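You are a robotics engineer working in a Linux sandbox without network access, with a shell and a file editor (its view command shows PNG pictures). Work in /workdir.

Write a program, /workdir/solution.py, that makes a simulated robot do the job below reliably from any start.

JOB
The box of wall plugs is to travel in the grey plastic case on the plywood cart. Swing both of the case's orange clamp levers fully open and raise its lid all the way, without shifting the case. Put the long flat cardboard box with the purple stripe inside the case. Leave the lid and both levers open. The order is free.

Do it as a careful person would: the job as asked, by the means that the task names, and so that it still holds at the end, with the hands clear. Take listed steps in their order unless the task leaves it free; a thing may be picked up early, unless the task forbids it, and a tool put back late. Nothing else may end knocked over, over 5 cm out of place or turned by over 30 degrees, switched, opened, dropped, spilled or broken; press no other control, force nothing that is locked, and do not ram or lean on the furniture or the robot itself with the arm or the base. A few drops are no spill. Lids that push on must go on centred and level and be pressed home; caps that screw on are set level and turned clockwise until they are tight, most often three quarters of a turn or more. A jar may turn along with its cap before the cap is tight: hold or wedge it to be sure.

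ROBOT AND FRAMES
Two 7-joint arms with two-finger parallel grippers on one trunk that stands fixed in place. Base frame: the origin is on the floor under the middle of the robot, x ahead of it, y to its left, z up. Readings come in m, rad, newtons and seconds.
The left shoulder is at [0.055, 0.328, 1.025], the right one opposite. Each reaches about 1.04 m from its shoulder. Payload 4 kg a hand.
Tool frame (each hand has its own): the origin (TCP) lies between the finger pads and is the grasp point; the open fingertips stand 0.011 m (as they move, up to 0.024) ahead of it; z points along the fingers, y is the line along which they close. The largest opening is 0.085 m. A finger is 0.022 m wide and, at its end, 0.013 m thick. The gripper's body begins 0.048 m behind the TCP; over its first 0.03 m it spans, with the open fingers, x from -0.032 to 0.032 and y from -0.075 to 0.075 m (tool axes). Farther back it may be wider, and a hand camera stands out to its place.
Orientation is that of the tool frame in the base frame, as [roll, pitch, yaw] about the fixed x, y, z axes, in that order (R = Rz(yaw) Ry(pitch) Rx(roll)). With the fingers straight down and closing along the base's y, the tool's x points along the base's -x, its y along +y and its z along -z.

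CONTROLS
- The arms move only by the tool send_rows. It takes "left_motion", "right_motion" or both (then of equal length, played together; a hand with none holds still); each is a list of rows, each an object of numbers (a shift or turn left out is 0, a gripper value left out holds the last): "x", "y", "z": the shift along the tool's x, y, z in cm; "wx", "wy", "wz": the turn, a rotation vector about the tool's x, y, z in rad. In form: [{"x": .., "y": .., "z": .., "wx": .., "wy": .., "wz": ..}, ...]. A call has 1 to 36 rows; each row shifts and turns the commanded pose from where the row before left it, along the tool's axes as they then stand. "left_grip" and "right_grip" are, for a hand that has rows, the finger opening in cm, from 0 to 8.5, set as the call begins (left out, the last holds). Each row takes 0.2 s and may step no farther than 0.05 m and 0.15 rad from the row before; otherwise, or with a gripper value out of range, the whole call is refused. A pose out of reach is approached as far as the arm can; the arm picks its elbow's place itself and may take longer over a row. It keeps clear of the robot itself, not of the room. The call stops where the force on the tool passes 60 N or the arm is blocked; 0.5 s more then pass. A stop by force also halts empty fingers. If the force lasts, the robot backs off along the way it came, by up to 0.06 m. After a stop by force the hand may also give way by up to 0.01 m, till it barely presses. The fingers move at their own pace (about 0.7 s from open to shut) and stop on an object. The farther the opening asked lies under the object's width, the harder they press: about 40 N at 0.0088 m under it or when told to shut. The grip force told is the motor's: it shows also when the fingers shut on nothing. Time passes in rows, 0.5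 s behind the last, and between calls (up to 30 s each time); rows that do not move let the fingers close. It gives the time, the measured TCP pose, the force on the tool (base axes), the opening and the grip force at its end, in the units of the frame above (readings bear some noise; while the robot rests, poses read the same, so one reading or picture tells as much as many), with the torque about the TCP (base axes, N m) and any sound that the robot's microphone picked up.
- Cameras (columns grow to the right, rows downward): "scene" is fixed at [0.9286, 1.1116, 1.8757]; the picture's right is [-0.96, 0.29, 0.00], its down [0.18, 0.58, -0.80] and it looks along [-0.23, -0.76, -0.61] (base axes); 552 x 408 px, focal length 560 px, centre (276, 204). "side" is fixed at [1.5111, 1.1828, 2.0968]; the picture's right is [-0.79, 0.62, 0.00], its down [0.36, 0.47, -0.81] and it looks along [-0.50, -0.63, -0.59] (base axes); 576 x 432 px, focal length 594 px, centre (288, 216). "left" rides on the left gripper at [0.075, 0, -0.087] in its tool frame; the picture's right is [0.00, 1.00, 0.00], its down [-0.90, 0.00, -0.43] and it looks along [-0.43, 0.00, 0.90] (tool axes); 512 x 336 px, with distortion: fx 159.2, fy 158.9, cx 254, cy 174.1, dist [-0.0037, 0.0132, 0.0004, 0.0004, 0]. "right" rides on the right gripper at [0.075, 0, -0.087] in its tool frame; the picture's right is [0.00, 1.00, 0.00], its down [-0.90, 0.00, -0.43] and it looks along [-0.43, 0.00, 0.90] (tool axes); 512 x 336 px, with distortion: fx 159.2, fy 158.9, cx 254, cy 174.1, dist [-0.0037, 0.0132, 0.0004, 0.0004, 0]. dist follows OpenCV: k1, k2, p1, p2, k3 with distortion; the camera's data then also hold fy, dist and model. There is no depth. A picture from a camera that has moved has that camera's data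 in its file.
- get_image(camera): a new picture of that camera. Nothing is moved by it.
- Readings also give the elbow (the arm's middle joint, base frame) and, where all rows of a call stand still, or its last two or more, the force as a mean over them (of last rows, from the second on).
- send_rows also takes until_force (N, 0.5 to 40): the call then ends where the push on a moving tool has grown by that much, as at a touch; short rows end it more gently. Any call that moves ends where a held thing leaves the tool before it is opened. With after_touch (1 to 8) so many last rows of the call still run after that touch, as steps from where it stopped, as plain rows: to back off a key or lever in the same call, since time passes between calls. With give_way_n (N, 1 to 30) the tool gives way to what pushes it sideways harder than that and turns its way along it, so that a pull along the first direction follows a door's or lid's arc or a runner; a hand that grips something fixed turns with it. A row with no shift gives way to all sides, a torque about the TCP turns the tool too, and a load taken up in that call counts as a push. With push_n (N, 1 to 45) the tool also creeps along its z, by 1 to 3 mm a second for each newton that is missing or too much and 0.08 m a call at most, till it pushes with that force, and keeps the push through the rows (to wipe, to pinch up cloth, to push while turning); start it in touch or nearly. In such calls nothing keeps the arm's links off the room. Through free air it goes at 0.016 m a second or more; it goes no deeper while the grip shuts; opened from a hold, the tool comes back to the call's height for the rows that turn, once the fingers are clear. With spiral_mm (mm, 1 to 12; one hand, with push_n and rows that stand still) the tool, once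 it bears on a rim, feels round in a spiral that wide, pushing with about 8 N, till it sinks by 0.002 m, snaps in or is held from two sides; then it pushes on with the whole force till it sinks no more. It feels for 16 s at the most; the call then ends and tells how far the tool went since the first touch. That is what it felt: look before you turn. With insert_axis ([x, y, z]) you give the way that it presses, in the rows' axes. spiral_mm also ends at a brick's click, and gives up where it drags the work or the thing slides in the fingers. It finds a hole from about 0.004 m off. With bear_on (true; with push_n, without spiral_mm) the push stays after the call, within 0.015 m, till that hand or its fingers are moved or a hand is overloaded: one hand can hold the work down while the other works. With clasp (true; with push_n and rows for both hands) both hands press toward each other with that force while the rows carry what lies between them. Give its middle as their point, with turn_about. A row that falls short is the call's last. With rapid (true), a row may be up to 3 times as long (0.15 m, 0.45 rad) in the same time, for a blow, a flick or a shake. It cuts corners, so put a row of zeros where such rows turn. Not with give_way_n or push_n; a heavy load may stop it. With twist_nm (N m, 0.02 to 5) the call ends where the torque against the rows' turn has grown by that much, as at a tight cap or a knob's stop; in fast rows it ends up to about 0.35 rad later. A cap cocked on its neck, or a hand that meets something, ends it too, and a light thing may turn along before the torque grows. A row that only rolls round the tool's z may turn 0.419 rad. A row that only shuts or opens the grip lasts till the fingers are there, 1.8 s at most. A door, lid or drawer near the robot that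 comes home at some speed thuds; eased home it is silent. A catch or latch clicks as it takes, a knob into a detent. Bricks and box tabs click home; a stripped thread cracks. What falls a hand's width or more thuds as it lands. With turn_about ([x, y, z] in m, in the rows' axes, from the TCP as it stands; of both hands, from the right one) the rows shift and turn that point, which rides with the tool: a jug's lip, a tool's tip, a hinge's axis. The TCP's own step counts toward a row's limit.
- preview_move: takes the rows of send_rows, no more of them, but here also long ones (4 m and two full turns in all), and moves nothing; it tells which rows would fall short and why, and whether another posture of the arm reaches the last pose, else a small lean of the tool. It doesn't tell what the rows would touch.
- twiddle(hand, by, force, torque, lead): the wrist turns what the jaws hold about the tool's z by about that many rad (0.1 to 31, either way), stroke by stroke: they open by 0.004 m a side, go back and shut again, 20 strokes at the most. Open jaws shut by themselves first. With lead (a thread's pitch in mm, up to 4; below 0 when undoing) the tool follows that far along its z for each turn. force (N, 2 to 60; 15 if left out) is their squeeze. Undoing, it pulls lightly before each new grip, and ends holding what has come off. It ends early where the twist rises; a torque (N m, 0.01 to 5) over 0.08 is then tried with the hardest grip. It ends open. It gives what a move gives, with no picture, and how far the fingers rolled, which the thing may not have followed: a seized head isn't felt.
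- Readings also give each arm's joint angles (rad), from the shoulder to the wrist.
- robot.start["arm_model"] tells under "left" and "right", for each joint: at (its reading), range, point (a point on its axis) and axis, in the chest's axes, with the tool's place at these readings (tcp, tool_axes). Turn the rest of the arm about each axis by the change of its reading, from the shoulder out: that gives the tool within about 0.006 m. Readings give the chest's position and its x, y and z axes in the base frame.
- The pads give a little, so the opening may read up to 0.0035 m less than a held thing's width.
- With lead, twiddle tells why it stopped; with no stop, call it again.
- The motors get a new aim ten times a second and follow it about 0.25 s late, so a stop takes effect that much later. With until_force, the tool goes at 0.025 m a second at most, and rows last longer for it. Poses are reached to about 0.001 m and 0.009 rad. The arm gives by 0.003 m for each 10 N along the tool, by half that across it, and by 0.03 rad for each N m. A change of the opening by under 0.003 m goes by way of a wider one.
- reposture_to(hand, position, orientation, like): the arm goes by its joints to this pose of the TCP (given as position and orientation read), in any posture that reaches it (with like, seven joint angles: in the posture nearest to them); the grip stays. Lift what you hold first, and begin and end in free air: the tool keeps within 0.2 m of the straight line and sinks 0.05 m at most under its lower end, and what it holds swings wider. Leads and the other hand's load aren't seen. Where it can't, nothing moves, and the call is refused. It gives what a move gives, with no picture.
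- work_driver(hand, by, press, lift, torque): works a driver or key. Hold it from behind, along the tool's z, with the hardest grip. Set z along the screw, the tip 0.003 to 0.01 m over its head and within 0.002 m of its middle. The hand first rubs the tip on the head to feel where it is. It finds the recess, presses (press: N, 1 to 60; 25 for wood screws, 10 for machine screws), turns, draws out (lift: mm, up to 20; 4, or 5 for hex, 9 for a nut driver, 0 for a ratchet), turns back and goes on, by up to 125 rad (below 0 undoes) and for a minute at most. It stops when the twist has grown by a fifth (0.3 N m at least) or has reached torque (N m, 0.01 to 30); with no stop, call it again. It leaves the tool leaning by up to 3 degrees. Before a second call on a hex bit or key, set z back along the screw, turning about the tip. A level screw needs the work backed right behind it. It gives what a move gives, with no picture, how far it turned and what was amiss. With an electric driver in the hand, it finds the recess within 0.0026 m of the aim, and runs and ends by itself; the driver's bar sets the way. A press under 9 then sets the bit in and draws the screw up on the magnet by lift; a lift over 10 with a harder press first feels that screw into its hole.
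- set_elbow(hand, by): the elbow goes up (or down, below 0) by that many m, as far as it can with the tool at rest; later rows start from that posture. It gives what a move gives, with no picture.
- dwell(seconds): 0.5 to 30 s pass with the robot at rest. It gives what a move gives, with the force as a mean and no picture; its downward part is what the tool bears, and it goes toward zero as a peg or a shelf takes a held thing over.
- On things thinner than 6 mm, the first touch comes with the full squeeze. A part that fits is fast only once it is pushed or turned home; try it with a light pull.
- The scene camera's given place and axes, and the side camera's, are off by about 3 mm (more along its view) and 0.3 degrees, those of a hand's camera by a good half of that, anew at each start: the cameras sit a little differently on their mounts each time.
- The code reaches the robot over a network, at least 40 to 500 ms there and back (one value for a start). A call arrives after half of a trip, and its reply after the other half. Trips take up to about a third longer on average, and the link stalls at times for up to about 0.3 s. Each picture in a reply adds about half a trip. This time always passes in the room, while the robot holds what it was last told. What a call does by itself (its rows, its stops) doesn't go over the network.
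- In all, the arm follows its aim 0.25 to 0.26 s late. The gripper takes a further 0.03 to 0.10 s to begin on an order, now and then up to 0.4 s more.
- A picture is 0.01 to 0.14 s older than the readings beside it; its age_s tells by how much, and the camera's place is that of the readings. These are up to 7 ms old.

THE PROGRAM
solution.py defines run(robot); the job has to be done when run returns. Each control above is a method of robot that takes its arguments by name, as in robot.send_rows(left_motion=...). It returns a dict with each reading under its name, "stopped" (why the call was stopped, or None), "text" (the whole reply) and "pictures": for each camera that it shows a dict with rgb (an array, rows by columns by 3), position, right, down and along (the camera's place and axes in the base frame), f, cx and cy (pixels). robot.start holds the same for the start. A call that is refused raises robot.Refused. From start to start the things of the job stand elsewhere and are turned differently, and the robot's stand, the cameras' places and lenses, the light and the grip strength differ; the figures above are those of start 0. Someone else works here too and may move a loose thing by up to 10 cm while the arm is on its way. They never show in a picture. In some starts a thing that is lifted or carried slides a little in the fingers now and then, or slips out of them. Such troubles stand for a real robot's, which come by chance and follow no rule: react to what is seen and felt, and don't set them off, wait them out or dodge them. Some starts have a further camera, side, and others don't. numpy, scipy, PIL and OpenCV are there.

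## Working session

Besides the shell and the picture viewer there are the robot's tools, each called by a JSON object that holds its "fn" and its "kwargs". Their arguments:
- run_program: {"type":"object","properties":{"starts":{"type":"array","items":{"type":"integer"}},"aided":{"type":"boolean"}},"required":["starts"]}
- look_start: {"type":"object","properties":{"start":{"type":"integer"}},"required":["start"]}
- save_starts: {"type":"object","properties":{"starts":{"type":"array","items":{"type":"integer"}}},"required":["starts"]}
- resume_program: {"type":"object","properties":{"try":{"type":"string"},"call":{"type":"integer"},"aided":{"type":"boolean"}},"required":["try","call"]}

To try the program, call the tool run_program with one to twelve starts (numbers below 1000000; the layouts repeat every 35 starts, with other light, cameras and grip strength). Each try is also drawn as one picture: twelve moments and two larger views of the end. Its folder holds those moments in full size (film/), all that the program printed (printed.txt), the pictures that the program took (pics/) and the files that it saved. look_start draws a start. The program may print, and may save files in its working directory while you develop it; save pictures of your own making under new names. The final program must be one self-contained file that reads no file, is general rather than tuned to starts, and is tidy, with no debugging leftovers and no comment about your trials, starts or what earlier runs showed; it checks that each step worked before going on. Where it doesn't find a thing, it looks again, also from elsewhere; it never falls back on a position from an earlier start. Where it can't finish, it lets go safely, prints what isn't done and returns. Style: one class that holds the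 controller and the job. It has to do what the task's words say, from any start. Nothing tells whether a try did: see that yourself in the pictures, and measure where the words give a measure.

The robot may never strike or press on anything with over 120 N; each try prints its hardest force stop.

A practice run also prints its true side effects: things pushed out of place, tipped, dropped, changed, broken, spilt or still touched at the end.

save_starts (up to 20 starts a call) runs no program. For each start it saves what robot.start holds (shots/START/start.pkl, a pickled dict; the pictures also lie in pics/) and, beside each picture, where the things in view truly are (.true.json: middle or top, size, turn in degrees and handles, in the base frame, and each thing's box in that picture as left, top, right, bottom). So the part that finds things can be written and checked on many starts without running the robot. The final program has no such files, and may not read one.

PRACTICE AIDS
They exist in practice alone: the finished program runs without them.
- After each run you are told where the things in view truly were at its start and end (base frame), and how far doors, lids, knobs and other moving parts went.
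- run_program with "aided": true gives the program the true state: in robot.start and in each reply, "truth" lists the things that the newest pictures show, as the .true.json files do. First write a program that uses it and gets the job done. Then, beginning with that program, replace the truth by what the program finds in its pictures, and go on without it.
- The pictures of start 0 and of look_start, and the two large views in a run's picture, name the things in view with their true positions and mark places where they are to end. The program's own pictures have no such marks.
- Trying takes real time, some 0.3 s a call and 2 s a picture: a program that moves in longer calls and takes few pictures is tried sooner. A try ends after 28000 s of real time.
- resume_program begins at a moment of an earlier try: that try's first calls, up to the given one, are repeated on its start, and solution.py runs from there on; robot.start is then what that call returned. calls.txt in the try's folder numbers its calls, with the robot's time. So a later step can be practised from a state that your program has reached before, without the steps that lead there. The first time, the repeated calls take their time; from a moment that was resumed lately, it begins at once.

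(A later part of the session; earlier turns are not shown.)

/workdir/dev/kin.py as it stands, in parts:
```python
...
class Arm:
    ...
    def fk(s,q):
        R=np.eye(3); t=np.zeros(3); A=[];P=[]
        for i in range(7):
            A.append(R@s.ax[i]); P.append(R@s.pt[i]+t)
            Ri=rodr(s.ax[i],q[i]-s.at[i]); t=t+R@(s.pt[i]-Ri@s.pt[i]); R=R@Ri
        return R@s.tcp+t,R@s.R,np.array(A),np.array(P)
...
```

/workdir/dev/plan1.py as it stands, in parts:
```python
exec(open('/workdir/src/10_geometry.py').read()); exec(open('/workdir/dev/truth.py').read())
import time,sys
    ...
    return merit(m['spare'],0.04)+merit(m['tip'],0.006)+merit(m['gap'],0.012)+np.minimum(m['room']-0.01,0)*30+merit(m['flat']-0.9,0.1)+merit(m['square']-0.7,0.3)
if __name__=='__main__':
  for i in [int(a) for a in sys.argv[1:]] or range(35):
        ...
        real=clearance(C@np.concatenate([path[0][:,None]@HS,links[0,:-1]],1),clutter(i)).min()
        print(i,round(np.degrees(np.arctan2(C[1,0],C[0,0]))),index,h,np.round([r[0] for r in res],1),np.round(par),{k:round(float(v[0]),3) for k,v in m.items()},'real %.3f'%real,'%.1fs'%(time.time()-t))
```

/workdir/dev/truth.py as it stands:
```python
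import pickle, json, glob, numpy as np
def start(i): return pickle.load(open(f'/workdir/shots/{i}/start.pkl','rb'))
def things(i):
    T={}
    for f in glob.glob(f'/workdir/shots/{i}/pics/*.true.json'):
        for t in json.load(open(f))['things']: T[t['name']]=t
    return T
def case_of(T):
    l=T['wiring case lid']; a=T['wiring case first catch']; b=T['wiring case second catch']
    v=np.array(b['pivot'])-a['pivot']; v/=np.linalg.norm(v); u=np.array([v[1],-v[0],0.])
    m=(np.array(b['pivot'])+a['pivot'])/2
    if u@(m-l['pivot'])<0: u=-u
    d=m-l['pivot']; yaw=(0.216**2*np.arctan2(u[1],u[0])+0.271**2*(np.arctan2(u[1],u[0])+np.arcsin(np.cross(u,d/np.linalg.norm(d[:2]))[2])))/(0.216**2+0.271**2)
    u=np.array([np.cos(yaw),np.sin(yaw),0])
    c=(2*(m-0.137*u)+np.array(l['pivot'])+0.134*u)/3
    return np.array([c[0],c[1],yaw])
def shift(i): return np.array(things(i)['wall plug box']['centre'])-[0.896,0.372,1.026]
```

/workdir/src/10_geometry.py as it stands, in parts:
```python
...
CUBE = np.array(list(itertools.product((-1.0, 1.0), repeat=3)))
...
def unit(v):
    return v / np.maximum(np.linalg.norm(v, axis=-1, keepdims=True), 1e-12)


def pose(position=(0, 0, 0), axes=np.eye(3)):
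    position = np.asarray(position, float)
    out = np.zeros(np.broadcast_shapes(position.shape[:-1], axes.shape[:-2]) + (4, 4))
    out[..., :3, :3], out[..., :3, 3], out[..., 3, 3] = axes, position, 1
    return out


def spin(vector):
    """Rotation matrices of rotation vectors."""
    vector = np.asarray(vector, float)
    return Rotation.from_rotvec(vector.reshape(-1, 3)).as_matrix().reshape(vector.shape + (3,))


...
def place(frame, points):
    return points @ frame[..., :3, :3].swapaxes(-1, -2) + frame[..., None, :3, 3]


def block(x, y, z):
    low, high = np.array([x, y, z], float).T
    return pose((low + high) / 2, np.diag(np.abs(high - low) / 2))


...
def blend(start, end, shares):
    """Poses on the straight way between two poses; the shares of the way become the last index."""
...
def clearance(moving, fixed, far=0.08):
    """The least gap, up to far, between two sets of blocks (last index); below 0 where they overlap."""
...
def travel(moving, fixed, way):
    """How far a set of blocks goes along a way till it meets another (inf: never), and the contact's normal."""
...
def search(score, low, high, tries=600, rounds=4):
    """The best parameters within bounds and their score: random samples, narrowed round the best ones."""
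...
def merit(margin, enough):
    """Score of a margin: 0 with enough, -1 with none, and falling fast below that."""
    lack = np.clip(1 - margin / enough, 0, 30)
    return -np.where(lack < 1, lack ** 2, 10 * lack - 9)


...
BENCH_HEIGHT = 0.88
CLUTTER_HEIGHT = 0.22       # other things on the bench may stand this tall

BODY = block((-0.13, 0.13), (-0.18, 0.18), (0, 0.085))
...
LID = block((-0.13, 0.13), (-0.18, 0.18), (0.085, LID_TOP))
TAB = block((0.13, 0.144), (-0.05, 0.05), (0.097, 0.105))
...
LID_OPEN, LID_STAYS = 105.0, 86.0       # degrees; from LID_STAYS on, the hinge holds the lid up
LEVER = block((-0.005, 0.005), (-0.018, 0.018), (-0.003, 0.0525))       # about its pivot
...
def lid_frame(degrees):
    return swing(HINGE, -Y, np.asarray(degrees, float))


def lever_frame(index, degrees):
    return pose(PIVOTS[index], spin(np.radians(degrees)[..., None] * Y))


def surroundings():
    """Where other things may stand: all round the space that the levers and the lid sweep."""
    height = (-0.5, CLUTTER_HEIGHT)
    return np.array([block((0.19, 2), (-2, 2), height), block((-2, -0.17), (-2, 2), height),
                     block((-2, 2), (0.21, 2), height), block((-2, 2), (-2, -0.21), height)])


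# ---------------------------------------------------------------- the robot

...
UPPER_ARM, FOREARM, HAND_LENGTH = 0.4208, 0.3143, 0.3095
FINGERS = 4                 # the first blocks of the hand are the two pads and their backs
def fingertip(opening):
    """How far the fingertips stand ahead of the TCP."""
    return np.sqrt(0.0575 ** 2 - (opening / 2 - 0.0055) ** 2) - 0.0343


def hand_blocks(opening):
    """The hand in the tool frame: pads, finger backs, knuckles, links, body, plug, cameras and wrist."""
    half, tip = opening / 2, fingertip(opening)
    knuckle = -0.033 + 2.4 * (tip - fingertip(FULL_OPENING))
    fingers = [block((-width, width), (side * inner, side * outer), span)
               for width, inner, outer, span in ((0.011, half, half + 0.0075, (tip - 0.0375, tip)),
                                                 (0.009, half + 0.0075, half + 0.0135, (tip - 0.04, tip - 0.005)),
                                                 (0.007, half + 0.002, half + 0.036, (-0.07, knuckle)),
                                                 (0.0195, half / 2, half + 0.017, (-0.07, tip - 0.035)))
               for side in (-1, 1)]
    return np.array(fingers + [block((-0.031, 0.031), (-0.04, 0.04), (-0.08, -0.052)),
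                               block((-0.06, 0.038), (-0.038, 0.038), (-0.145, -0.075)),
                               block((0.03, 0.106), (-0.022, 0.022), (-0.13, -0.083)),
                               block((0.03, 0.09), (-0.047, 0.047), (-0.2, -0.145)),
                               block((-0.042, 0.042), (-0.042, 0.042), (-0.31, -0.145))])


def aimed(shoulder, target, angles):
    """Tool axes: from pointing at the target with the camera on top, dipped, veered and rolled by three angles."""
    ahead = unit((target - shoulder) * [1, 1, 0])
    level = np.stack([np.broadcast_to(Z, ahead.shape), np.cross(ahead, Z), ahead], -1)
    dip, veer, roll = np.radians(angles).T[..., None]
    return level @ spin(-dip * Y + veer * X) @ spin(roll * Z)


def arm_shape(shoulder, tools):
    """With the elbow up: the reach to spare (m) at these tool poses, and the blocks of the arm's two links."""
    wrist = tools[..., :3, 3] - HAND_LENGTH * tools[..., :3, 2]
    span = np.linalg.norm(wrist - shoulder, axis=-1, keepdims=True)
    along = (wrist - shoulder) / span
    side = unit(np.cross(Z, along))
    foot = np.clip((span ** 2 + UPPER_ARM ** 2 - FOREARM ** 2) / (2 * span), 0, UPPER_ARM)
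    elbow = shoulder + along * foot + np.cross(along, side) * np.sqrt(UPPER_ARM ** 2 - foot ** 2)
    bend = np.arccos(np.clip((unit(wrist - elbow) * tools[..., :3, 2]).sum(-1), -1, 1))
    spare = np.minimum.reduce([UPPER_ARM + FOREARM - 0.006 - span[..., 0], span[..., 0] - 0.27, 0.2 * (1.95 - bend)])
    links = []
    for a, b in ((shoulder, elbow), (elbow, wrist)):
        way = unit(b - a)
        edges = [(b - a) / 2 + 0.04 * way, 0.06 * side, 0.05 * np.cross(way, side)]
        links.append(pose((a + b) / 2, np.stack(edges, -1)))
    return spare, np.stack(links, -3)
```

View /workdir/view/a.png

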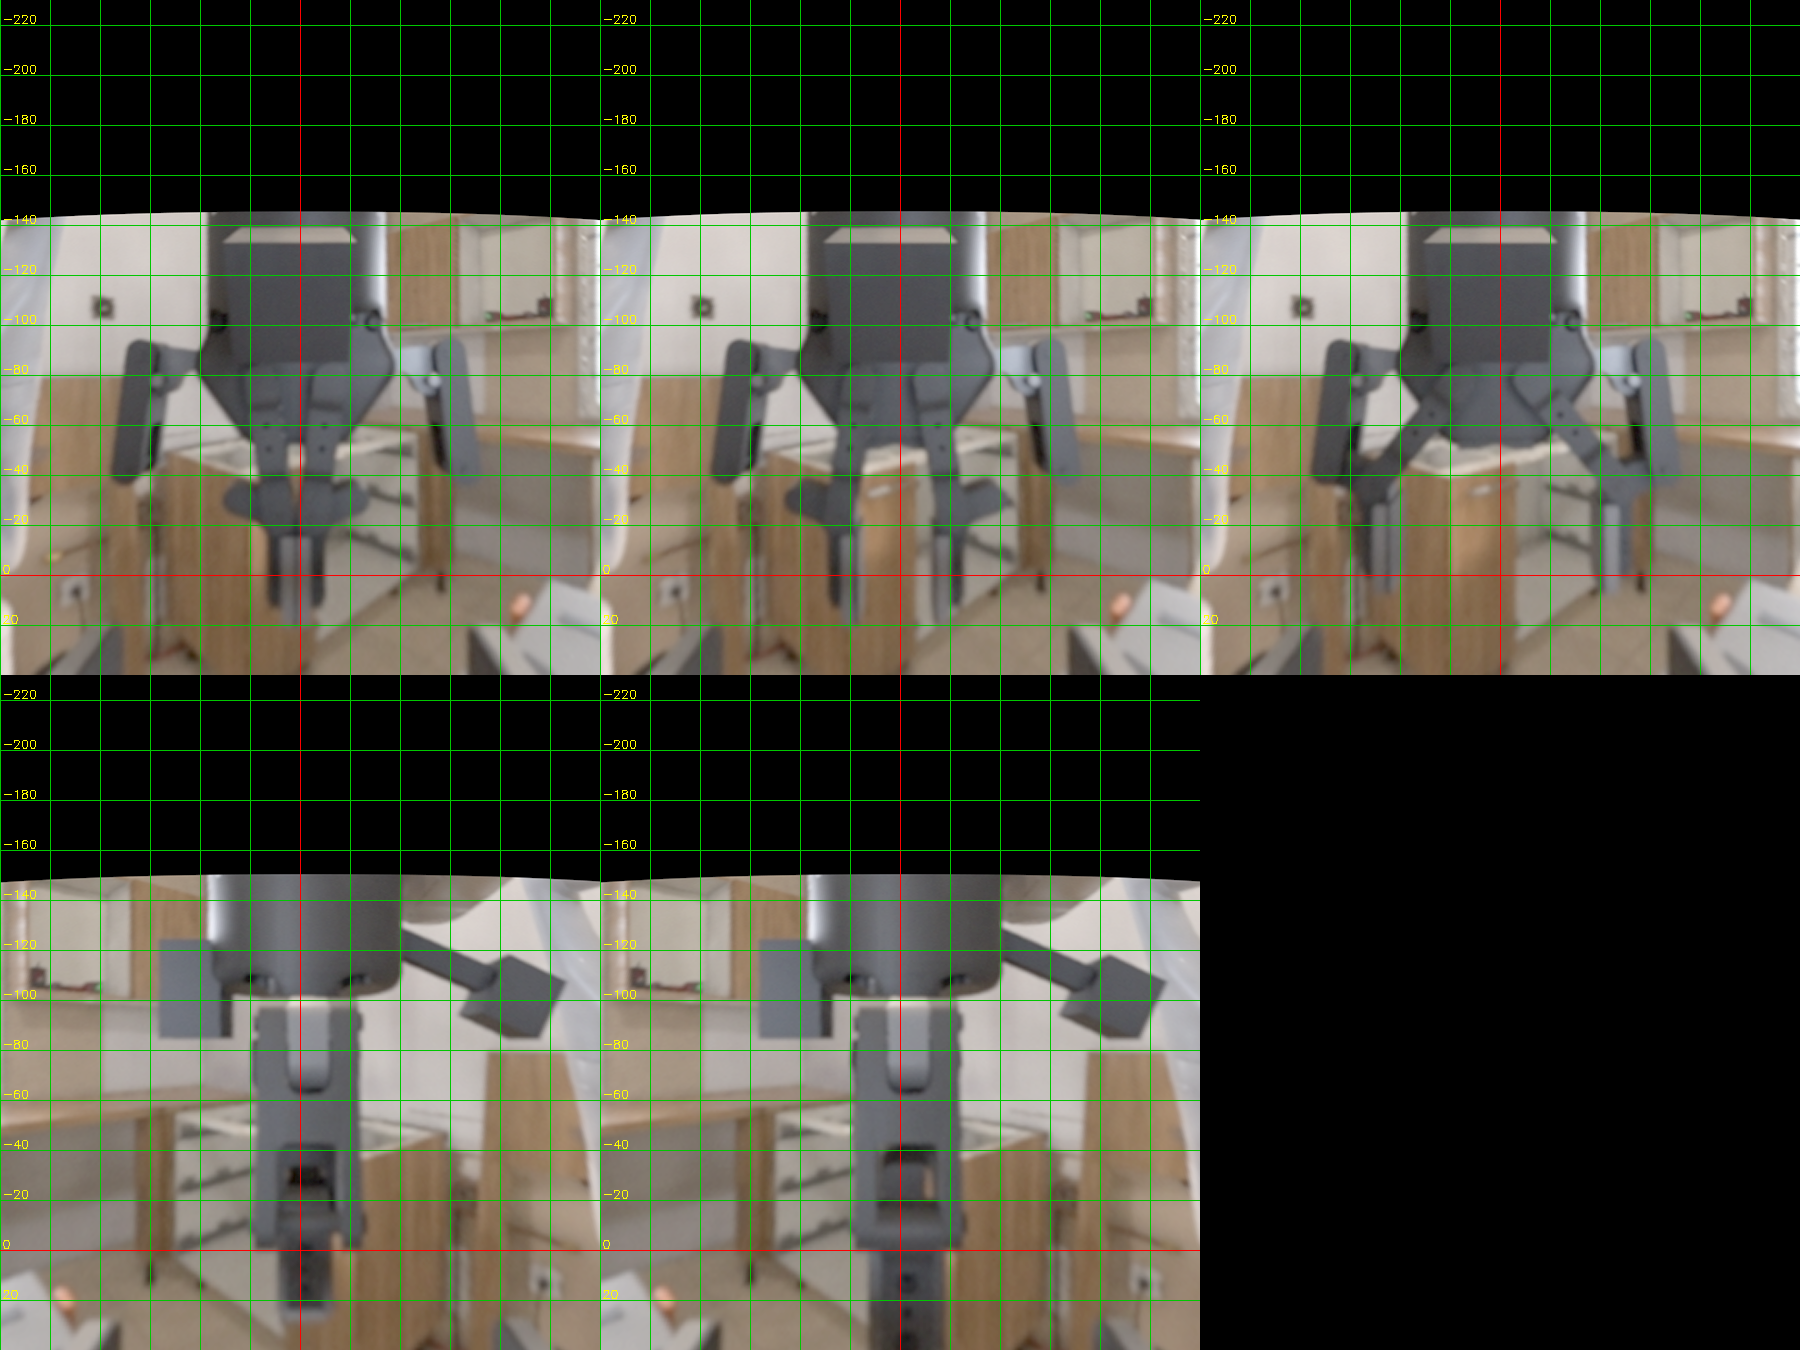

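```bash
cd /workdir; python - <<'E'
s=open('src/10_geometry.py').read()
old=s[s.index("    return np.array(fingers + [block((-0.031"):s.index("def aimed")]
new='''    return np.array(fingers + [block((-0.02, 0.02), (-0.03, 0.03), (-0.07, -0.05)),
                               block((-0.032, 0.032), (-0.04, 0.04), (-0.145, -0.062)),
                               block((-0.054, -0.03), (-0.022, 0.022), (-0.125, -0.083)),
                               block((0.03, 0.1), (-0.02, 0.02), (-0.13, -0.083)),
                               block((0.03, 0.09), (-0.047, 0.047), (-0.2, -0.145)),
                               block((-0.042, 0.042), (-0.042, 0.042), (-0.31, -0.145))])


'''
s=s.replace(old,new)
s=s.replace("pads, finger backs, knuckles, links, body, plug, cameras and wrist","pads, finger backs, knuckles, links, palm, body, plug, cameras and wrist")
open('src/10_geometry.py','w').write(s)
E
python dev/plan1.py 2 5 22 25 26 27 28 32 | sed "s/'//g"
```

```text
2 -41 0 right [-8.9 -0.7] [ 58. -33.  25.] {spare: 0.046, tip: 0.015, gap: 0.008, room: -0.008, flat: 1.0, square: 0.966} real 0.080 1.2s
2 -41 1 right [-18.   -2.1] [44. -8.  7.] {spare: 0.008, tip: 0.007, gap: 0.002, room: -0.016, flat: 0.998, square: 0.958} real 0.031 1.5s
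5 43 0 right [-4.6 -1.2] [45. -7. -6.] {spare: 0.029, tip: 0.01, gap: 0.003, room: -0.01, flat: 1.0, square: 0.996} real 0.079 1.5s
5 43 1 right [-0.9 -0.7] [54. 11. -8.] {spare: 0.056, tip: 0.015, gap: 0.008, room: -0.009, flat: 1.0, square: 0.963} real 0.080 1.2s
22 -43 0 right [-7.8 -0.8] [ 55. -27.  29.] {spare: 0.042, tip: 0.014, gap: 0.007, room: -0.01, flat: 1.0, square: 0.969} real 0.080 1.2s
22 -43 1 right [-21.7 -10.3] [31. 15. 75.] {spare: -0.004, tip: 0.006, gap: -0.005, room: -0.081, flat: 1.0, square: 0.92} real -0.006 1.3s
25 -44 0 right [-25.5  -0.7] [ 56. -28.  26.] {spare: 0.042, tip: 0.015, gap: 0.007, room: -0.01, flat: 1.0, square: 0.965} real 0.080 1.3s
25 -44 1 right [-34.4  -4.7] [41. -1.  3.] {spare: -0.004, tip: 0.006, gap: -0.001, room: -0.02, flat: 0.999, square: 0.911} real -0.005 1.5s
26 -50 0 right [-16.9  -0.7] [ 59. -36.  29.] {spare: 0.036, tip: 0.015, gap: 0.008, room: -0.008, flat: 1.0, square: 0.967} real 0.080 1.2s
26 -50 1 right [-30.8  -2.6] [41.  4. 15.] {spare: 0.009, tip: 0.008, gap: 0.001, room: -0.027, flat: 1.0, square: 1.0} real 0.010 1.2s
27 41 0 right [-22.1  -2.2] [ 44.  -3. -10.] {spare: 0.002, tip: 0.01, gap: 0.001, room: -0.009, flat: 1.0, square: 0.996} real 0.009 1.6s
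27 41 1 right [-1.6 -0.7] [ 53.  13. -10.] {spare: 0.034, tip: 0.014, gap: 0.008, room: -0.008, flat: 1.0, square: 0.968} real 0.080 1.4s
28 -49 0 right [-22.6  -0.7] [ 59. -33.  27.] {spare: 0.038, tip: 0.015, gap: 0.009, room: -0.01, flat: 1.0, square: 0.962} real 0.080 1.4s
28 -49 1 right [-34.8  -2.7] [43. -3.  8.] {spare: 0.001, tip: 0.007, gap: 0.001, room: -0.02, flat: 0.994, square: 0.945} real 0.001 1.5s
32 38 0 right [-23.5  -6.4] [41.  0. -8.] {spare: -0.002, tip: 0.008, gap: -0.004, room: -0.007, flat: 1.0, square: 0.999} real 0.037 1.6s
32 38 1 right [-1.3 -1. ] [ 48.  -2. -11.] {spare: 0.027, tip: 0.013, gap: 0.005, room: -0.008, flat: 1.0, square: 0.98} real 0.080 1.3s
```

```bash
cd /workdir; python - <<'E'
s=open('src/10_geometry.py').read()
old=s[s.index("def arm_shape"):]
new='''def arm_shape(shoulder, tools):
    """With the elbow up, at these tool poses: the reach to spare (m), the arm's two links and its joint angles."""
    wrist = tools[..., :3, 3] - HAND_LENGTH * tools[..., :3, 2]
    span = np.linalg.norm(wrist - shoulder, axis=-1, keepdims=True)
    along = (wrist - shoulder) / span
    side = unit(np.cross(along, Z))
    foot = np.clip((span ** 2 + UPPER_ARM ** 2 - FOREARM ** 2) / (2 * span), 0, UPPER_ARM)
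    elbow = shoulder + along * foot + np.cross(side, along) * np.sqrt(UPPER_ARM ** 2 - foot ** 2)
    links, leans = [], []
    for a, b in ((shoulder, elbow), (elbow, wrist)):
        way = unit(b - a)
        axes = np.stack([np.cross(side, way), side, way], -1)
        links.append(pose((a + b) / 2, axes * [0.05, 0.06, 0]) + pose(axes=(b - a + 0.08 * way)[..., None] * Z / 2))
        links[-1][..., 3, 3] = 1
        leans.append(np.arctan2(axes[..., 2, 0], way[..., 2]))
    hand = axes.swapaxes(-1, -2) @ tools[..., :3, :3]
    joints = np.stack([-np.arctan2(along[..., 1], along[..., 0]), leans[0], 0 * leans[0], leans[1] - leans[0],
                       np.arctan2(hand[..., 1, 2], -hand[..., 0, 2]), np.arccos(np.clip(hand[..., 2, 2], -1, 1)),
                       np.arctan2(hand[..., 2, 1], hand[..., 2, 0])], -1)
    rolls = np.abs(np.unwrap(joints[..., [4, 6]], axis=-2)).max(-1)
    spare = np.minimum.reduce([UPPER_ARM + FOREARM - 0.004 - span[..., 0], span[..., 0] - 0.27,
                               0.2 * (1.98 - joints[..., 5]), 0.1 * (2.85 - rolls)])
    return spare, np.stack(links, -3), joints
'''
s=s.replace(old,new)
s=s.replace('''        links.append(pose((a + b) / 2, axes * [0.05, 0.06, 0]) + pose(axes=(b - a + 0.08 * way)[..., None] * Z / 2))
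        links[-1][..., 3, 3] = 1
''','''        links.append(pose((a + b) / 2, axes * [0.05, 0.06, length / 2 + 0.04]))
''').replace("for a, b in ((shoulder, elbow), (elbow, wrist)):","for a, b, length in ((shoulder, elbow, UPPER_ARM), (elbow, wrist, FOREARM)):")
open('src/10_geometry.py','w').write(s)
E
python - <<'E'
exec(open('/workdir/src/10_geometry.py').read()); exec(open('/workdir/dev/truth.py').read()); Rot=Rotation; exec(open('/workdir/dev/kin.py').read())
np.set_printoptions(suppress=True,precision=3,linewidth=200)
S=start(3)
for h,sh in (('left',[0.06,0.335,1.025]),('right',[0.06,-0.335,1.025])):
    A=Arm(S,h)
    for q in ([0,-0.2,0,1.4,0,1.0,0],[0.4,0.6,0,1.0,0.7,0.9,-1.2],[-0.5,1.2,0,0.3,-1.9,0.6,2.2]):
        p,R,_,P=A.fk(np.array(q)); sp,l,j=arm_shape(np.array(sh),pose(p,R)[None]); print(h,q,j[0],sp,P[1])
    print(np.linalg.norm(A.fk(np.array([0,1.4,0,0.035,0,0,0]))[0]-sh))
E
```

```text
left [0, -0.2, 0, 1.4, 0, 1.0, 0] [ 0.03  -0.2   -0.     1.401 -0.029  1.     0.034] [0.165] [0.06  0.335 1.025]
left [0.4, 0.6, 0, 1.0, 0.7, 0.9, -1.2] [ 0.411  0.606  0.     0.992 -0.705  0.909  1.208] [0.083] [0.062 0.335 1.025]
left [-0.5, 1.2, 0, 0.3, -1.9, 0.6, 2.2] [-0.493  1.182  0.     0.34   1.934  0.601 -2.242] [0.006] [0.057 0.335 1.025]
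1.0443915289423231
right [0, -0.2, 0, 1.4, 0, 1.0, 0] [-0.031 -0.2   -0.     1.401  0.03   0.999 -0.034] [0.165] [ 0.06  -0.335  1.025]
right [0.4, 0.6, 0, 1.0, 0.7, 0.9, -1.2] [-0.411  0.606  0.     0.992  0.705  0.909 -1.209] [0.083] [ 0.062 -0.335  1.025]
right [-0.5, 1.2, 0, 0.3, -1.9, 0.6, 2.2] [ 0.493  1.182  0.     0.34  -1.934  0.601  2.242] [0.006] [ 0.057 -0.335  1.025]
1.0444273632903356
```

```bash
cd /workdir; python - <<'E'
s=open('src/10_geometry.py').read()
s=s.replace('''np.arctan2(hand[..., 1, 2], -hand[..., 0, 2]), np.arccos(np.clip(hand[..., 2, 2], -1, 1)),
                       np.arctan2(hand[..., 2, 1], hand[..., 2, 0])], -1)''','''np.arctan2(-hand[..., 1, 2], -hand[..., 0, 2]), np.arccos(np.clip(hand[..., 2, 2], -1, 1)),
                       np.arctan2(-hand[..., 2, 1], hand[..., 2, 0])], -1)''')
open('src/10_geometry.py','w').write(s)
E
cat > dev/common.py <<'E'
exec(open('/workdir/dev/truth.py').read())
import time,sys
np.set_printoptions(suppress=True,precision=3,linewidth=200)
SH={'left':np.array([0.06,0.335,1.025]),'right':np.array([0.06,-0.335,1.025])}
def caseframe(i):
    x,y,a=case_of(things(i)); return pose([x,y,0.88],spin(a*Z))
def clutter(i):
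    s=pose(shift(i)); S=s@pose([1.038,-0.212,0],spin(np.radians(-36)*Z))
    L=[S@block((-0.042,0.052),(-0.03,0.15),(0.88,0.9)),S@block((-0.04,0.048),(0.0,0.105),(0.9,1.0)),S@block((-0.034,0.044),(0.006,0.116),(1.0,1.055))]
    for a in range(0,180,30): L.append(s@pose([0.694,0.281,0],spin(np.radians(a)*Z))@block((-.059,.059),(-.016,.016),(0.88,1.085)))
    L.append(s@pose([0.59,0.286,0],spin(np.radians(-139)*Z))@block((-.165,.165),(-.145,.145),(0.88,0.98)))
    L.append(s@pose([0.559,0.345,0],spin(np.radians(-139)*Z))@block((-.13,.13),(-.08,.08),(0.88,0.995)))
    L.append(s@pose([0.896,0.36,0],spin(np.radians(-5)*Z))@block((-.085,.085),(-.08,.08),(0.88,1.005)))
    return np.array(L)
def show(m): return ' '.join(f'{k} {float(np.ravel(v)[0]):.3f}' for k,v in m.items())
E
cat > dev/plan2.py <<'E'
exec(open('/workdir/src/10_geometry.py').read()); exec(open('/workdir/dev/common.py').read())
OPEN=float(sys.argv[1]); HO=hand_blocks(OPEN)
def hook_path(sh,par,angles):
    n=len(par); L=lid_frame(angles)
    first=aimed(sh,TAB[:3,3],par[:,:3]); last=aimed(sh,(lid_frame(LID_OPEN)@TAB)[:3,3],par[:,:3]+par[:,3:6])
    share=angles/LID_OPEN
    axes=blend(pose(axes=first),pose(axes=last),share)[...,:3,:3]
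    local=L[:,:3,:3].swapaxes(-1,-2)@axes
    lower=(first[:,2,1]<0).astype(int)
    finger=np.stack([HO[lower],HO[lower+2]],1) if OPEN>0 else np.broadcast_to(HO[:4],(n,4,4,4))
    finger=pose(axes=local)[:,:,None]@finger[:,None]
    corners=place(finger,CUBE).reshape(n,len(angles),-1,3)
    tip=(local[:,0]@np.stack([0*lower,(2*lower-1)*OPEN/2,0*lower+fingertip(OPEN)-0.006],-1)[...,None])[...,0]
    w=np.exp(-(corners[...,0]-corners[...,0].min(-1,keepdims=True))/0.004); lead=(corners*w[...,None]).sum(-2)/w.sum(-1)[...,None]
    p=np.stack([0.133-corners[...,0].min(-1),par[:,6:7]-lead[...,1],0.03-lead[...,2]],-1)
    d,nrm=travel(pose(p)[:,:,None]@finger,TAB[None],Z)
    d2,nrm2=travel(pose(p+0.005*X)[:,:,None]@finger,TAB[None],Z)
    d=np.minimum(d,0.1); d2=np.minimum(d2,0.1)
    return L@pose(p+d[...,None]*Z,local),np.minimum(np.abs(nrm[...,2]),np.abs(nrm2[...,2])),np.abs(d2-d)
ANG=np.array([0,15,35,60,85,105.7])
def hook_eval(C,h,par):
    sh=place(np.linalg.inv(C),SH[h][None])[0]
    path,square,give=hook_path(sh,par,ANG)
    entry=pose([0.022,0,-0.005])@path[:,:1]
    full=np.concatenate([entry,path],1)
    spare,links,_=arm_shape(sh,full)
    hand=full[:,:,None]@HO
    L=lid_frame(np.r_[0,ANG])
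    levers=np.array([lever_frame(k,80.)@LEVER for k in(0,1)])
    fixed=np.concatenate([L[:,None]@np.array([LID,TAB]),np.broadcast_to(np.concatenate([BODY[None],levers]),(len(L),3,4,4))],1)
    gap=clearance(hand[:,:,FINGERS:],fixed,0.02).min(1)
    tip=clearance(hand[:,:,:FINGERS],fixed[:,[0,2,3,4]],0.02).min(1)
    arm=clearance(links,fixed[:,:1],0.06).min(1)
    room=clearance(np.concatenate([hand,links[:,:,1:]],2)[:,[0,2]],surroundings(),0.02).min(1)
    return dict(spare=spare.min(1),tip=tip,gap=gap,arm=arm,room=room,square=square.min(1),give=give.max(1)),full,links
def hook_score(m):
    return merit(m['spare'],0.04)+merit(m['tip'],0.003)+merit(m['gap'],0.01)+merit(m['arm'],0.05)+np.minimum(m['room']-0.01,0)*15+merit(m['square']-0.6,0.35)+merit(0.012-m['give'],0.01)
if __name__=='__main__':
  for i in [int(a) for a in sys.argv[2:]] or range(35):
    C=caseframe(i); t=time.time(); res=[]
    for h in SH:
        par,val=search(lambda p:hook_score(hook_eval(C,h,p)[0]),[0,-80,-150,-60,-60,-90,-0.045],[55,80,150,20,60,90,0.045],1500,8); res.append((val,h,par))
    val,h,par=max(res,key=lambda a:a[0])
    m,path,links=hook_eval(C,h,par[None])
    real=clearance(C@np.concatenate([path[0][:,None]@HO,links[0]],1),clutter(i)).min()
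    print(i,round(np.degrees(np.arctan2(C[1,0],C[0,0]))),h,np.round([r[0] for r in res],1),np.round(par[:6]),round(par[6],3),show(m),'real %.3f'%real,'%.1fs'%(time.time()-t))
E
(python dev/plan2.py 0.085 0 1 2 3 5 6 22 23 25 27 32 > /tmp/a.txt &  python dev/plan2.py 0 0 1 2 3 5 6 22 23 25 27 32 > /tmp/b.txt; wait); cat /tmp/a.txt; echo; cat /tmp/b.txt
```

```text
0 136 right [-8.7 -1.3] [ 31. -12. -76. -12.  20.  28.] 0.045 spare 0.045 tip 0.003 gap 0.008 arm 0.060 room -0.065 square 0.843 give 0.002 real 0.056 2.8s
1 -125 left [-1.3 -1.6] [ 28.  39.  70.  19. -31. -82.] -0.044 spare 0.051 tip 0.003 gap 0.009 arm 0.060 room -0.073 square 0.887 give 0.002 real 0.080 2.9s
2 -41 right [-34.3  -1.7] [ 28.  51.  73.  19. -43. -87.] -0.045 spare 0.031 tip 0.003 gap 0.004 arm 0.060 room -0.073 square 0.908 give 0.001 real 0.080 3.2s
3 -135 left [-1.3 -1.6] [ 29.  28.  71.  -1. -45. -71.] -0.044 spare 0.056 tip 0.003 gap 0.008 arm 0.060 room -0.068 square 0.865 give 0.002 real 0.080 3.1s
5 43 left [ -1.4 -13.8] [ 31. -40. -67.   1.  35.  10.] 0.045 spare 0.036 tip 0.003 gap 0.006 arm 0.060 room -0.066 square 0.867 give 0.002 real 0.014 3.6s
6 142 right [-19.2  -1.7] [ 25. -16. -66. -20.   8.   2.] 0.039 spare 0.033 tip 0.003 gap 0.010 arm 0.060 room -0.082 square 0.824 give 0.005 real 0.075 3.2s
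22 -43 right [-30.6  -2.2] [ 23.  44.  78.  -3. -12.  -8.] -0.04 spare 0.025 tip 0.003 gap 0.002 arm 0.060 room -0.082 square 0.912 give 0.002 real 0.061 3.6s
23 -134 right [-4.6 -1.8] [ 33.  16.  75. -28. -14.  73.] -0.04 spare 0.026 tip 0.003 gap 0.009 arm 0.060 room -0.092 square 0.811 give 0.004 real 0.080 3.2s
25 -44 right [-37.6  -2.3] [23. 49. 77. -8. -7. -9.] -0.045 spare 0.024 tip 0.003 gap 0.001 arm 0.060 room -0.082 square 0.916 give 0.002 real 0.080 3.8s
27 41 left [ -2.4 -15.4] [ 21. -32. -78. -10.  29.  16.] 0.044 spare 0.023 tip 0.003 gap 0.001 arm 0.060 room -0.082 square 0.863 give 0.002 real -0.016 3.9s
32 38 left [ -3.2 -26.1] [ 22. -38. -75.  -7.  24.  14.] 0.041 spare 0.003 tip 0.003 gap 0.000 arm 0.060 room -0.081 square 0.856 give 0.002 real -0.019 4.4s

0 136 right [-9.9 -2.4] [ 15. -43.  93.   6.  22.  86.] 0.037 spare 0.050 tip 0.003 gap 0.009 arm 0.060 room -0.148 square 0.938 give 0.004 real -0.023 4.3s
1 -125 right [-2.8 -2.2] [ 43.  47.   4. -29. -58.  54.] -0.028 spare 0.040 tip 0.003 gap 0.010 arm 0.060 room -0.122 square 0.785 give 0.004 real 0.080 4.5s
2 -41 right [-34.1  -4.4] [ 33.  53. -63.  13. -60. -78.] -0.044 spare 0.014 tip 0.003 gap -0.000 arm 0.060 room -0.109 square 0.603 give 0.007 real 0.080 5.3s
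3 -135 left [-2.3 -2.3] [ 25.  54.  81.  -1. -60. -88.] -0.04 spare 0.096 tip 0.003 gap 0.007 arm 0.060 room -0.134 square 0.909 give 0.002 real 0.080 4.1s
5 43 left [ -2.7 -18.6] [ 30. -43. -54. -13.  21.  49.] 0.044 spare 0.034 tip 0.003 gap 0.003 arm 0.060 room -0.119 square 0.811 give 0.003 real -0.037 5.4s
6 142 right [-20.5  -2.5] [ 30. -48.  46. -16.  52. -86.] 0.023 spare 0.028 tip 0.003 gap 0.010 arm 0.060 room -0.134 square 0.802 give 0.004 real -0.012 4.0s
22 -43 right [-35.3  -5.1] [ 27.  48.  52.  -8.  -7. -20.] -0.044 spare 0.011 tip 0.003 gap -0.000 arm 0.060 room -0.126 square 0.602 give 0.004 real 0.058 5.0s
23 -134 right [-5.4 -2.7] [ 31.  26.   2. -23. -31.   0.] -0.036 spare 0.039 tip 0.003 gap 0.008 arm 0.060 room -0.136 square 0.723 give 0.005 real 0.080 4.5s
25 -44 right [-50.  -5.] [ 32.  52.  51. -12.  -4. -16.] -0.045 spare -0.001 tip 0.003 gap 0.000 arm 0.060 room -0.115 square 0.640 give 0.005 real 0.080 4.4s
27 41 left [ -6.1 -25.4] [ 28. -37.  56.  -3.  19.  56.] 0.042 spare -0.001 tip 0.003 gap -0.001 arm 0.060 room -0.112 square 0.618 give 0.006 real -0.035 4.5s
32 38 left [ -8.9 -22.7] [ 21. -43. -44.  -7.  15.  83.] 0.045 spare -0.006 tip 0.003 gap -0.003 arm 0.060 room -0.136 square 0.746 give 0.004 real -0.076 5.4s
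```

```bash
cd /workdir; python - <<'E'
s=open('dev/plan2.py').read()
s=s.replace("    real=clearance(C@np.concatenate([path[0][:,None]@HO,links[0]],1),clutter(i)).min()","    real=realgap(i,C@np.concatenate([path[0][:,None]@HO,links[0]],1))").replace("'real %.3f'%real","real")
open('dev/plan2.py','w').write(s)
E
cat >> dev/common.py <<'E'
NAMES=['sanderfoot','sander','sandertop']+['tub']*6+['carton','bag','cleartub']
def realgap(i,blocks):
    g=clearance(blocks[:,:,None,None],clutter(i)[:,None]); k=np.unravel_index(g.argmin(),g.shape)
    return 'real %.3f (pose %d block %d %s)'%(g.min(),k[0],k[1],NAMES[k[2]])
E
(python dev/plan2.py 0.06 0 2 5 6 22 23 25 27 32 > /tmp/a.txt &  python dev/plan2.py 0.04 0 2 5 6 22 23 25 27 32 > /tmp/b.txt; wait); cat /tmp/a.txt; echo; cat /tmp/b.txt; python dev/plan2.py 0.085 5 27 32
```

```text
0 136 right [-9.3 -1.4] [ 31. -10. -78. -12.  17.  52.] 0.045 spare 0.057 tip 0.003 gap 0.008 arm 0.060 room -0.071 square 0.847 give 0.002 real 0.049 (pose 0 block 9 carton) 3.6s
2 -41 right [-34.5  -1.8] [ 29.  51.  72.  20. -52. -69.] -0.045 spare 0.031 tip 0.003 gap 0.004 arm 0.060 room -0.080 square 0.903 give 0.001 real 0.080 (pose 0 block 0 sanderfoot) 4.1s
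5 43 left [ -1.7 -14.2] [ 21. -48. -66.   7.  46.  14.] 0.044 spare 0.035 tip 0.003 gap 0.008 arm 0.060 room -0.101 square 0.891 give 0.002 real -0.039 (pose 1 block 13 tub) 4.3s
6 142 right [-19.5  -1.7] [ 21. -15. -69. -11.  14.   2.] 0.045 spare 0.033 tip 0.003 gap 0.008 arm 0.060 room -0.095 square 0.875 give 0.003 real 0.064 (pose 0 block 11 carton) 3.6s
22 -43 right [-29.6  -2.3] [ 23.  45.  74.  -5. -12.  -9.] -0.04 spare 0.029 tip 0.003 gap 0.002 arm 0.060 room -0.090 square 0.884 give 0.002 real 0.065 (pose 0 block 5 sanderfoot) 4.3s
23 -134 right [-5.1 -1.9] [ 40.  20.  67. -33. -14. -50.] -0.026 spare 0.034 tip 0.003 gap 0.011 arm 0.060 room -0.091 square 0.754 give 0.004 real 0.080 (pose 0 block 0 sanderfoot) 3.8s
25 -44 right [-39.4  -2.4] [ 24.  49.  76.  15. -21. -62.] -0.045 spare 0.024 tip 0.003 gap 0.002 arm 0.060 room -0.090 square 0.934 give 0.001 real 0.080 (pose 0 block 0 sanderfoot) 4.0s
27 41 left [ -2.4 -15.8] [ 20. -32. -78.  -2.  20.   4.] 0.042 spare 0.032 tip 0.003 gap 0.001 arm 0.060 room -0.093 square 0.925 give 0.002 real -0.026 (pose 0 block 15 tub) 4.1s
32 38 left [ -2.8 -25.8] [ 23. -35. -83.  -4.  -3.  74.] 0.045 spare 0.019 tip 0.003 gap 0.000 arm 0.060 room -0.092 square 0.933 give 0.000 real -0.025 (pose 0 block 15 tub) 3.9s

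0 136 right [-10.3  -1.5] [ 33. -11. -79. -12.  10.  56.] 0.044 spare 0.068 tip 0.003 gap 0.008 arm 0.060 room -0.077 square 0.838 give 0.002 real 0.044 (pose 0 block 9 carton) 3.9s
2 -41 right [-35.   -1.9] [ 30.  50.  76.  13. -48. -88.] -0.045 spare 0.031 tip 0.003 gap 0.004 arm 0.060 room -0.089 square 0.902 give 0.001 real 0.080 (pose 0 block 0 sanderfoot) 4.5s
5 43 left [ -1.5 -17.6] [ 33. -41. -68. -14.   5.  49.] 0.045 spare 0.034 tip 0.003 gap 0.007 arm 0.060 room -0.079 square 0.858 give 0.002 real 0.000 (pose 0 block 13 tub) 4.3s
6 142 right [-20.1  -1.6] [ 25. -11. -74. -12.   6.  51.] 0.045 spare 0.035 tip 0.003 gap 0.010 arm 0.060 room -0.092 square 0.881 give 0.002 real 0.054 (pose 0 block 11 carton) 3.6s
22 -43 right [-34.   -2.6] [ 24.  46.  69. -14.  -1.   8.] -0.043 spare 0.021 tip 0.003 gap 0.001 arm 0.060 room -0.096 square 0.912 give 0.004 real 0.066 (pose 0 block 5 sanderfoot) 4.5s
23 -134 right [-4.4 -2.2] [ 33.  52.  80. -25. -47. -56.] -0.0 spare 0.020 tip 0.003 gap 0.013 arm 0.060 room -0.114 square 0.837 give 0.003 real 0.080 (pose 0 block 0 sanderfoot) 3.7s
25 -44 right [-36.6  -2.4] [ 24.  49.  77.  18. -29. -69.] -0.045 spare 0.026 tip 0.003 gap 0.002 arm 0.060 room -0.097 square 0.930 give 0.001 real 0.080 (pose 0 block 0 sanderfoot) 4.4s
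27 41 left [ -2.3 -18.1] [ 24. -33. -76. -10.  19.   5.] 0.045 spare 0.023 tip 0.003 gap 0.002 arm 0.060 room -0.091 square 0.911 give 0.002 real -0.019 (pose 0 block 15 tub) 3.7s
32 38 left [ -3.2 -25.5] [ 23. -37. -79.   5.  33.  34.] 0.037 spare 0.011 tip 0.003 gap 0.000 arm 0.060 room -0.100 square 0.815 give 0.002 real -0.034 (pose 0 block 15 tub) 4.2s
5 43 left [ -1.4 -13.8] [ 31. -40. -67.   1.  35.  10.] 0.045 spare 0.036 tip 0.003 gap 0.006 arm 0.060 room -0.066 square 0.867 give 0.002 real 0.014 (pose 0 block 15 tub) 3.7s
27 41 left [ -2.4 -15.4] [ 21. -32. -78. -10.  29.  16.] 0.044 spare 0.023 tip 0.003 gap 0.001 arm 0.060 room -0.082 square 0.863 give 0.002 real -0.016 (pose 0 block 15 tub) 3.8s
32 38 left [ -3.2 -26.1] [ 22. -38. -75.  -7.  24.  14.] 0.041 spare 0.003 tip 0.003 gap 0.000 arm 0.060 room -0.081 square 0.856 give 0.002 real -0.019 (pose 0 block 15 tub) 3.9s
```

```bash
cd /workdir; python - <<'E'
s=open('src/10_geometry.py').read()
old=s[s.index("def surroundings"):s.index("# ---------------------------------------------------------------- the robot")]
new='''def surroundings(margin):
    """Where other things may stand: all round the case and its open levers, from a margin on."""
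    height = (-0.5, CLUTTER_HEIGHT)
    return np.array([block((0.19 + margin, 2), (-2, 2), height), block((-2, -0.16 - margin), (-2, 2), height),
                     block((-2, 2), (0.21 + margin, 2), height), block((-2, 2), (-2, -0.21 - margin), height)])


'''
s=s.replace(old,new)
s=s.replace("axes * [0.05, 0.06, length / 2 + 0.04]","axes * [0.045, 0.055, length / 2 + 0.03]").replace("CLUTTER_HEIGHT = 0.22 ","CLUTTER_HEIGHT = 0.21 ")
open('src/10_geometry.py','w').write(s)
s=open('dev/plan2.py').read()
old=s[s.index("    first=aimed"):s.index("    local=")]
new='''    share=np.sin(np.radians(np.minimum(angles,90)))[:,None]
    axes=aimed(sh,(L@TAB)[:,:3,3],par[:,None,:3]+share*par[:,None,3:6]); first=axes[:,0]
'''
s=s.replace(old,new)
s=s.replace("    room=clearance(np.concatenate([hand,links[:,:,1:]],2)[:,[0,2]],surroundings(),0.02).min(1)","    low=np.concatenate([hand,links[:,:,1:]],2)[:,[0,2]]; room=clearance(low[:,:1],surroundings(0),0.02).min(1); far=clearance(low,surroundings(0.08),0.04).min(1)")
s=s.replace("room=room,","room=room,far=far,").replace("*15+merit","*15+merit(m['far']+0.01,0.04)+merit")
open('dev/plan2.py','w').write(s)
s=open('src/10_geometry.py').read()
s=s.replace("    dip, veer, roll = np.radians(angles).T[..., None]\n","    dip, veer, roll = np.moveaxis(np.radians(angles), -1, 0)[..., None]\n")
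open('src/10_geometry.py','w').write(s)
E
(python dev/plan2.py 0.085 0 2 5 6 9 16 22 23 25 27 30 32 > /tmp/a.txt &  python dev/plan2.py 0.06 0 2 5 6 9 16 22 23 25 27 30 32 > /tmp/b.txt; wait); cat /tmp/a.txt; echo; cat /tmp/b.txt
```

```text
0 136 right [-14.9  -2.5] [ 47. -26. -46. -27.  32. -44.] 0.034 spare 0.039 tip 0.003 gap 0.008 arm 0.060 room -0.052 far 0.004 square 0.617 give 0.006 real 0.040 (pose 0 block 4 carton) 3.4s
2 -41 right [-29.9  -3.6] [41. 50. 42. -8. -8. 19.] -0.045 spare 0.017 tip 0.003 gap 0.000 arm 0.060 room -0.044 far -0.009 square 0.722 give 0.004 real 0.080 (pose 0 block 0 sanderfoot) 4.1s
5 43 left [ -3.2 -23.9] [ 37. -42. -43.  -7.  15.  11.] 0.044 spare 0.027 tip 0.003 gap 0.002 arm 0.060 room -0.051 far -0.009 square 0.709 give 0.005 real 0.023 (pose 0 block 13 tub) 3.9s
6 142 right [-25.3  -2.7] [ 55. -31. -50. -47.  13.  30.] 0.023 spare 0.024 tip 0.003 gap 0.007 arm 0.060 room -0.050 far 0.007 square 0.605 give 0.007 real 0.064 (pose 0 block 4 carton) 3.8s
9 44 left [ -2.9 -24.2] [ 41. -44. -41.  -5.  38. -32.] 0.045 spare 0.038 tip 0.003 gap 0.003 arm 0.060 room -0.051 far -0.007 square 0.695 give 0.005 real 0.002 (pose 0 block 13 tub) 4.4s
16 49 left [ -4.9 -11.2] [ 33. -20. -88.  -6.  -0.  43.] 0.044 spare 0.039 tip 0.003 gap -0.001 arm 0.060 room -0.068 far -0.014 square 0.847 give 0.002 real 0.019 (pose 0 block 13 tub) 3.7s
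22 -43 right [-29.5  -4.8] [ 37.  46.  44.  -6. -35.  28.] -0.045 spare 0.000 tip 0.003 gap -0.001 arm 0.060 room -0.046 far -0.010 square 0.732 give 0.004 real 0.065 (pose 0 block 1 sander) 4.0s
23 -134 right [-8.8 -2.6] [ 46.   6.  57. -40.   7. -26.] -0.04 spare 0.027 tip 0.003 gap 0.008 arm 0.060 room -0.050 far 0.007 square 0.601 give 0.007 real 0.080 (pose 0 block 0 sanderfoot) 3.0s
25 -44 right [-56.2  -4.2] [  33.   51. -127.  -21.  -21.  -19.] -0.044 spare 0.000 tip 0.003 gap -0.000 arm 0.060 room -0.053 far -0.005 square 0.782 give 0.003 real 0.080 (pose 0 block 0 sanderfoot) 4.2s
27 41 left [ -5.3 -17.1] [ 28. -25. -85. -14.  21.  42.] 0.044 spare 0.016 tip 0.003 gap -0.001 arm 0.060 room -0.069 far -0.012 square 0.849 give 0.002 real 0.021 (pose 0 block 15 tub) 4.1s
30 47 left [ -2.8 -22.6] [ 48. -40. -40. -23.  44. -30.] 0.045 spare 0.029 tip 0.003 gap 0.004 arm 0.060 room -0.049 far 0.001 square 0.640 give 0.006 real 0.054 (pose 0 block 13 tub) 3.9s
32 38 left [ -5.7 -22.8] [ 26. -32. -83.  -2.   5.   9.] 0.045 spare 0.011 tip 0.003 gap -0.001 arm 0.060 room -0.068 far -0.011 square 0.780 give 0.001 real 0.004 (pose 0 block 15 tub) 3.4s

0 136 right [-12.   -2.5] [ 34.  -5. 105. -15. -22.  58.] 0.044 spare 0.037 tip 0.003 gap 0.004 arm 0.060 room -0.058 far -0.007 square 0.806 give 0.003 real 0.056 (pose 0 block 9 carton) 3.6s
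2 -41 right [-30.9  -4.4] [ 37.  55.  28. -14. -16.  51.] -0.045 spare 0.014 tip 0.003 gap 0.000 arm 0.060 room -0.063 far -0.007 square 0.621 give 0.006 real 0.080 (pose 0 block 0 sanderfoot) 4.2s
5 43 left [ -4.  -18.8] [ 34. -42. -32.   1.  15.  25.] 0.033 spare 0.034 tip 0.003 gap 0.001 arm 0.060 room -0.066 far -0.008 square 0.617 give 0.006 real 0.002 (pose 0 block 13 tub) 4.2s
6 142 right [-23.7  -3.2] [ 55. -31. -51. -51.  15.  13.] 0.024 spare 0.034 tip 0.003 gap 0.007 arm 0.060 room -0.062 far -0.005 square 0.603 give 0.007 real 0.065 (pose 0 block 4 carton) 3.6s
9 44 left [ -3.6 -23. ] [ 43. -46. -29.  -9.  48. -21.] 0.045 spare 0.032 tip 0.003 gap 0.002 arm 0.060 room -0.060 far -0.003 square 0.600 give 0.007 real -0.003 (pose 0 block 13 tub) 3.8s
16 49 left [ -3.6 -11.1] [ 42. -33. -45. -11.  15.  44.] 0.045 spare 0.032 tip 0.003 gap 0.001 arm 0.060 room -0.056 far -0.010 square 0.669 give 0.005 real 0.031 (pose 0 block 13 tub) 4.0s
22 -43 right [-30.9  -7.5] [ 34.  35.  68. -22.  15.  73.] -0.045 spare 0.028 tip 0.003 gap -0.004 arm 0.060 room -0.063 far -0.009 square 0.773 give 0.004 real 0.061 (pose 0 block 3 sanderfoot) 4.1s
23 -134 right [-10.7  -2.5] [ 48. -14. -78. -45.   9. -55.] -0.045 spare 0.034 tip 0.003 gap 0.004 arm 0.060 room -0.055 far 0.008 square 0.671 give 0.007 real 0.080 (pose 0 block 0 sanderfoot) 3.6s
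25 -44 right [-54.3  -6. ] [ 31.  41.  79. -15.  -7.   8.] -0.042 spare 0.035 tip 0.003 gap -0.002 arm 0.060 room -0.074 far -0.012 square 0.713 give 0.003 real 0.080 (pose 0 block 0 sanderfoot) 4.3s
27 41 left [ -2.9 -17.1] [ 32. -28.  95. -13.  20.  20.] 0.045 spare 0.007 tip 0.003 gap 0.001 arm 0.060 room -0.058 far 0.007 square 0.859 give 0.002 real 0.024 (pose 0 block 15 tub) 4.2s
30 47 left [ -4.3 -11.6] [ 42. -45. 144.  -2.  14.  48.] 0.024 spare 0.020 tip 0.003 gap 0.001 arm 0.060 room -0.073 far -0.010 square 0.639 give 0.006 real 0.027 (pose 0 block 13 tub) 4.1s
32 38 left [ -5.7 -25.5] [ 28. -30. -85.  -8.  18.  61.] 0.045 spare 0.017 tip 0.003 gap -0.002 arm 0.060 room -0.078 far -0.010 square 0.890 give 0.000 real 0.007 (pose 0 block 15 tub) 4.3s
```

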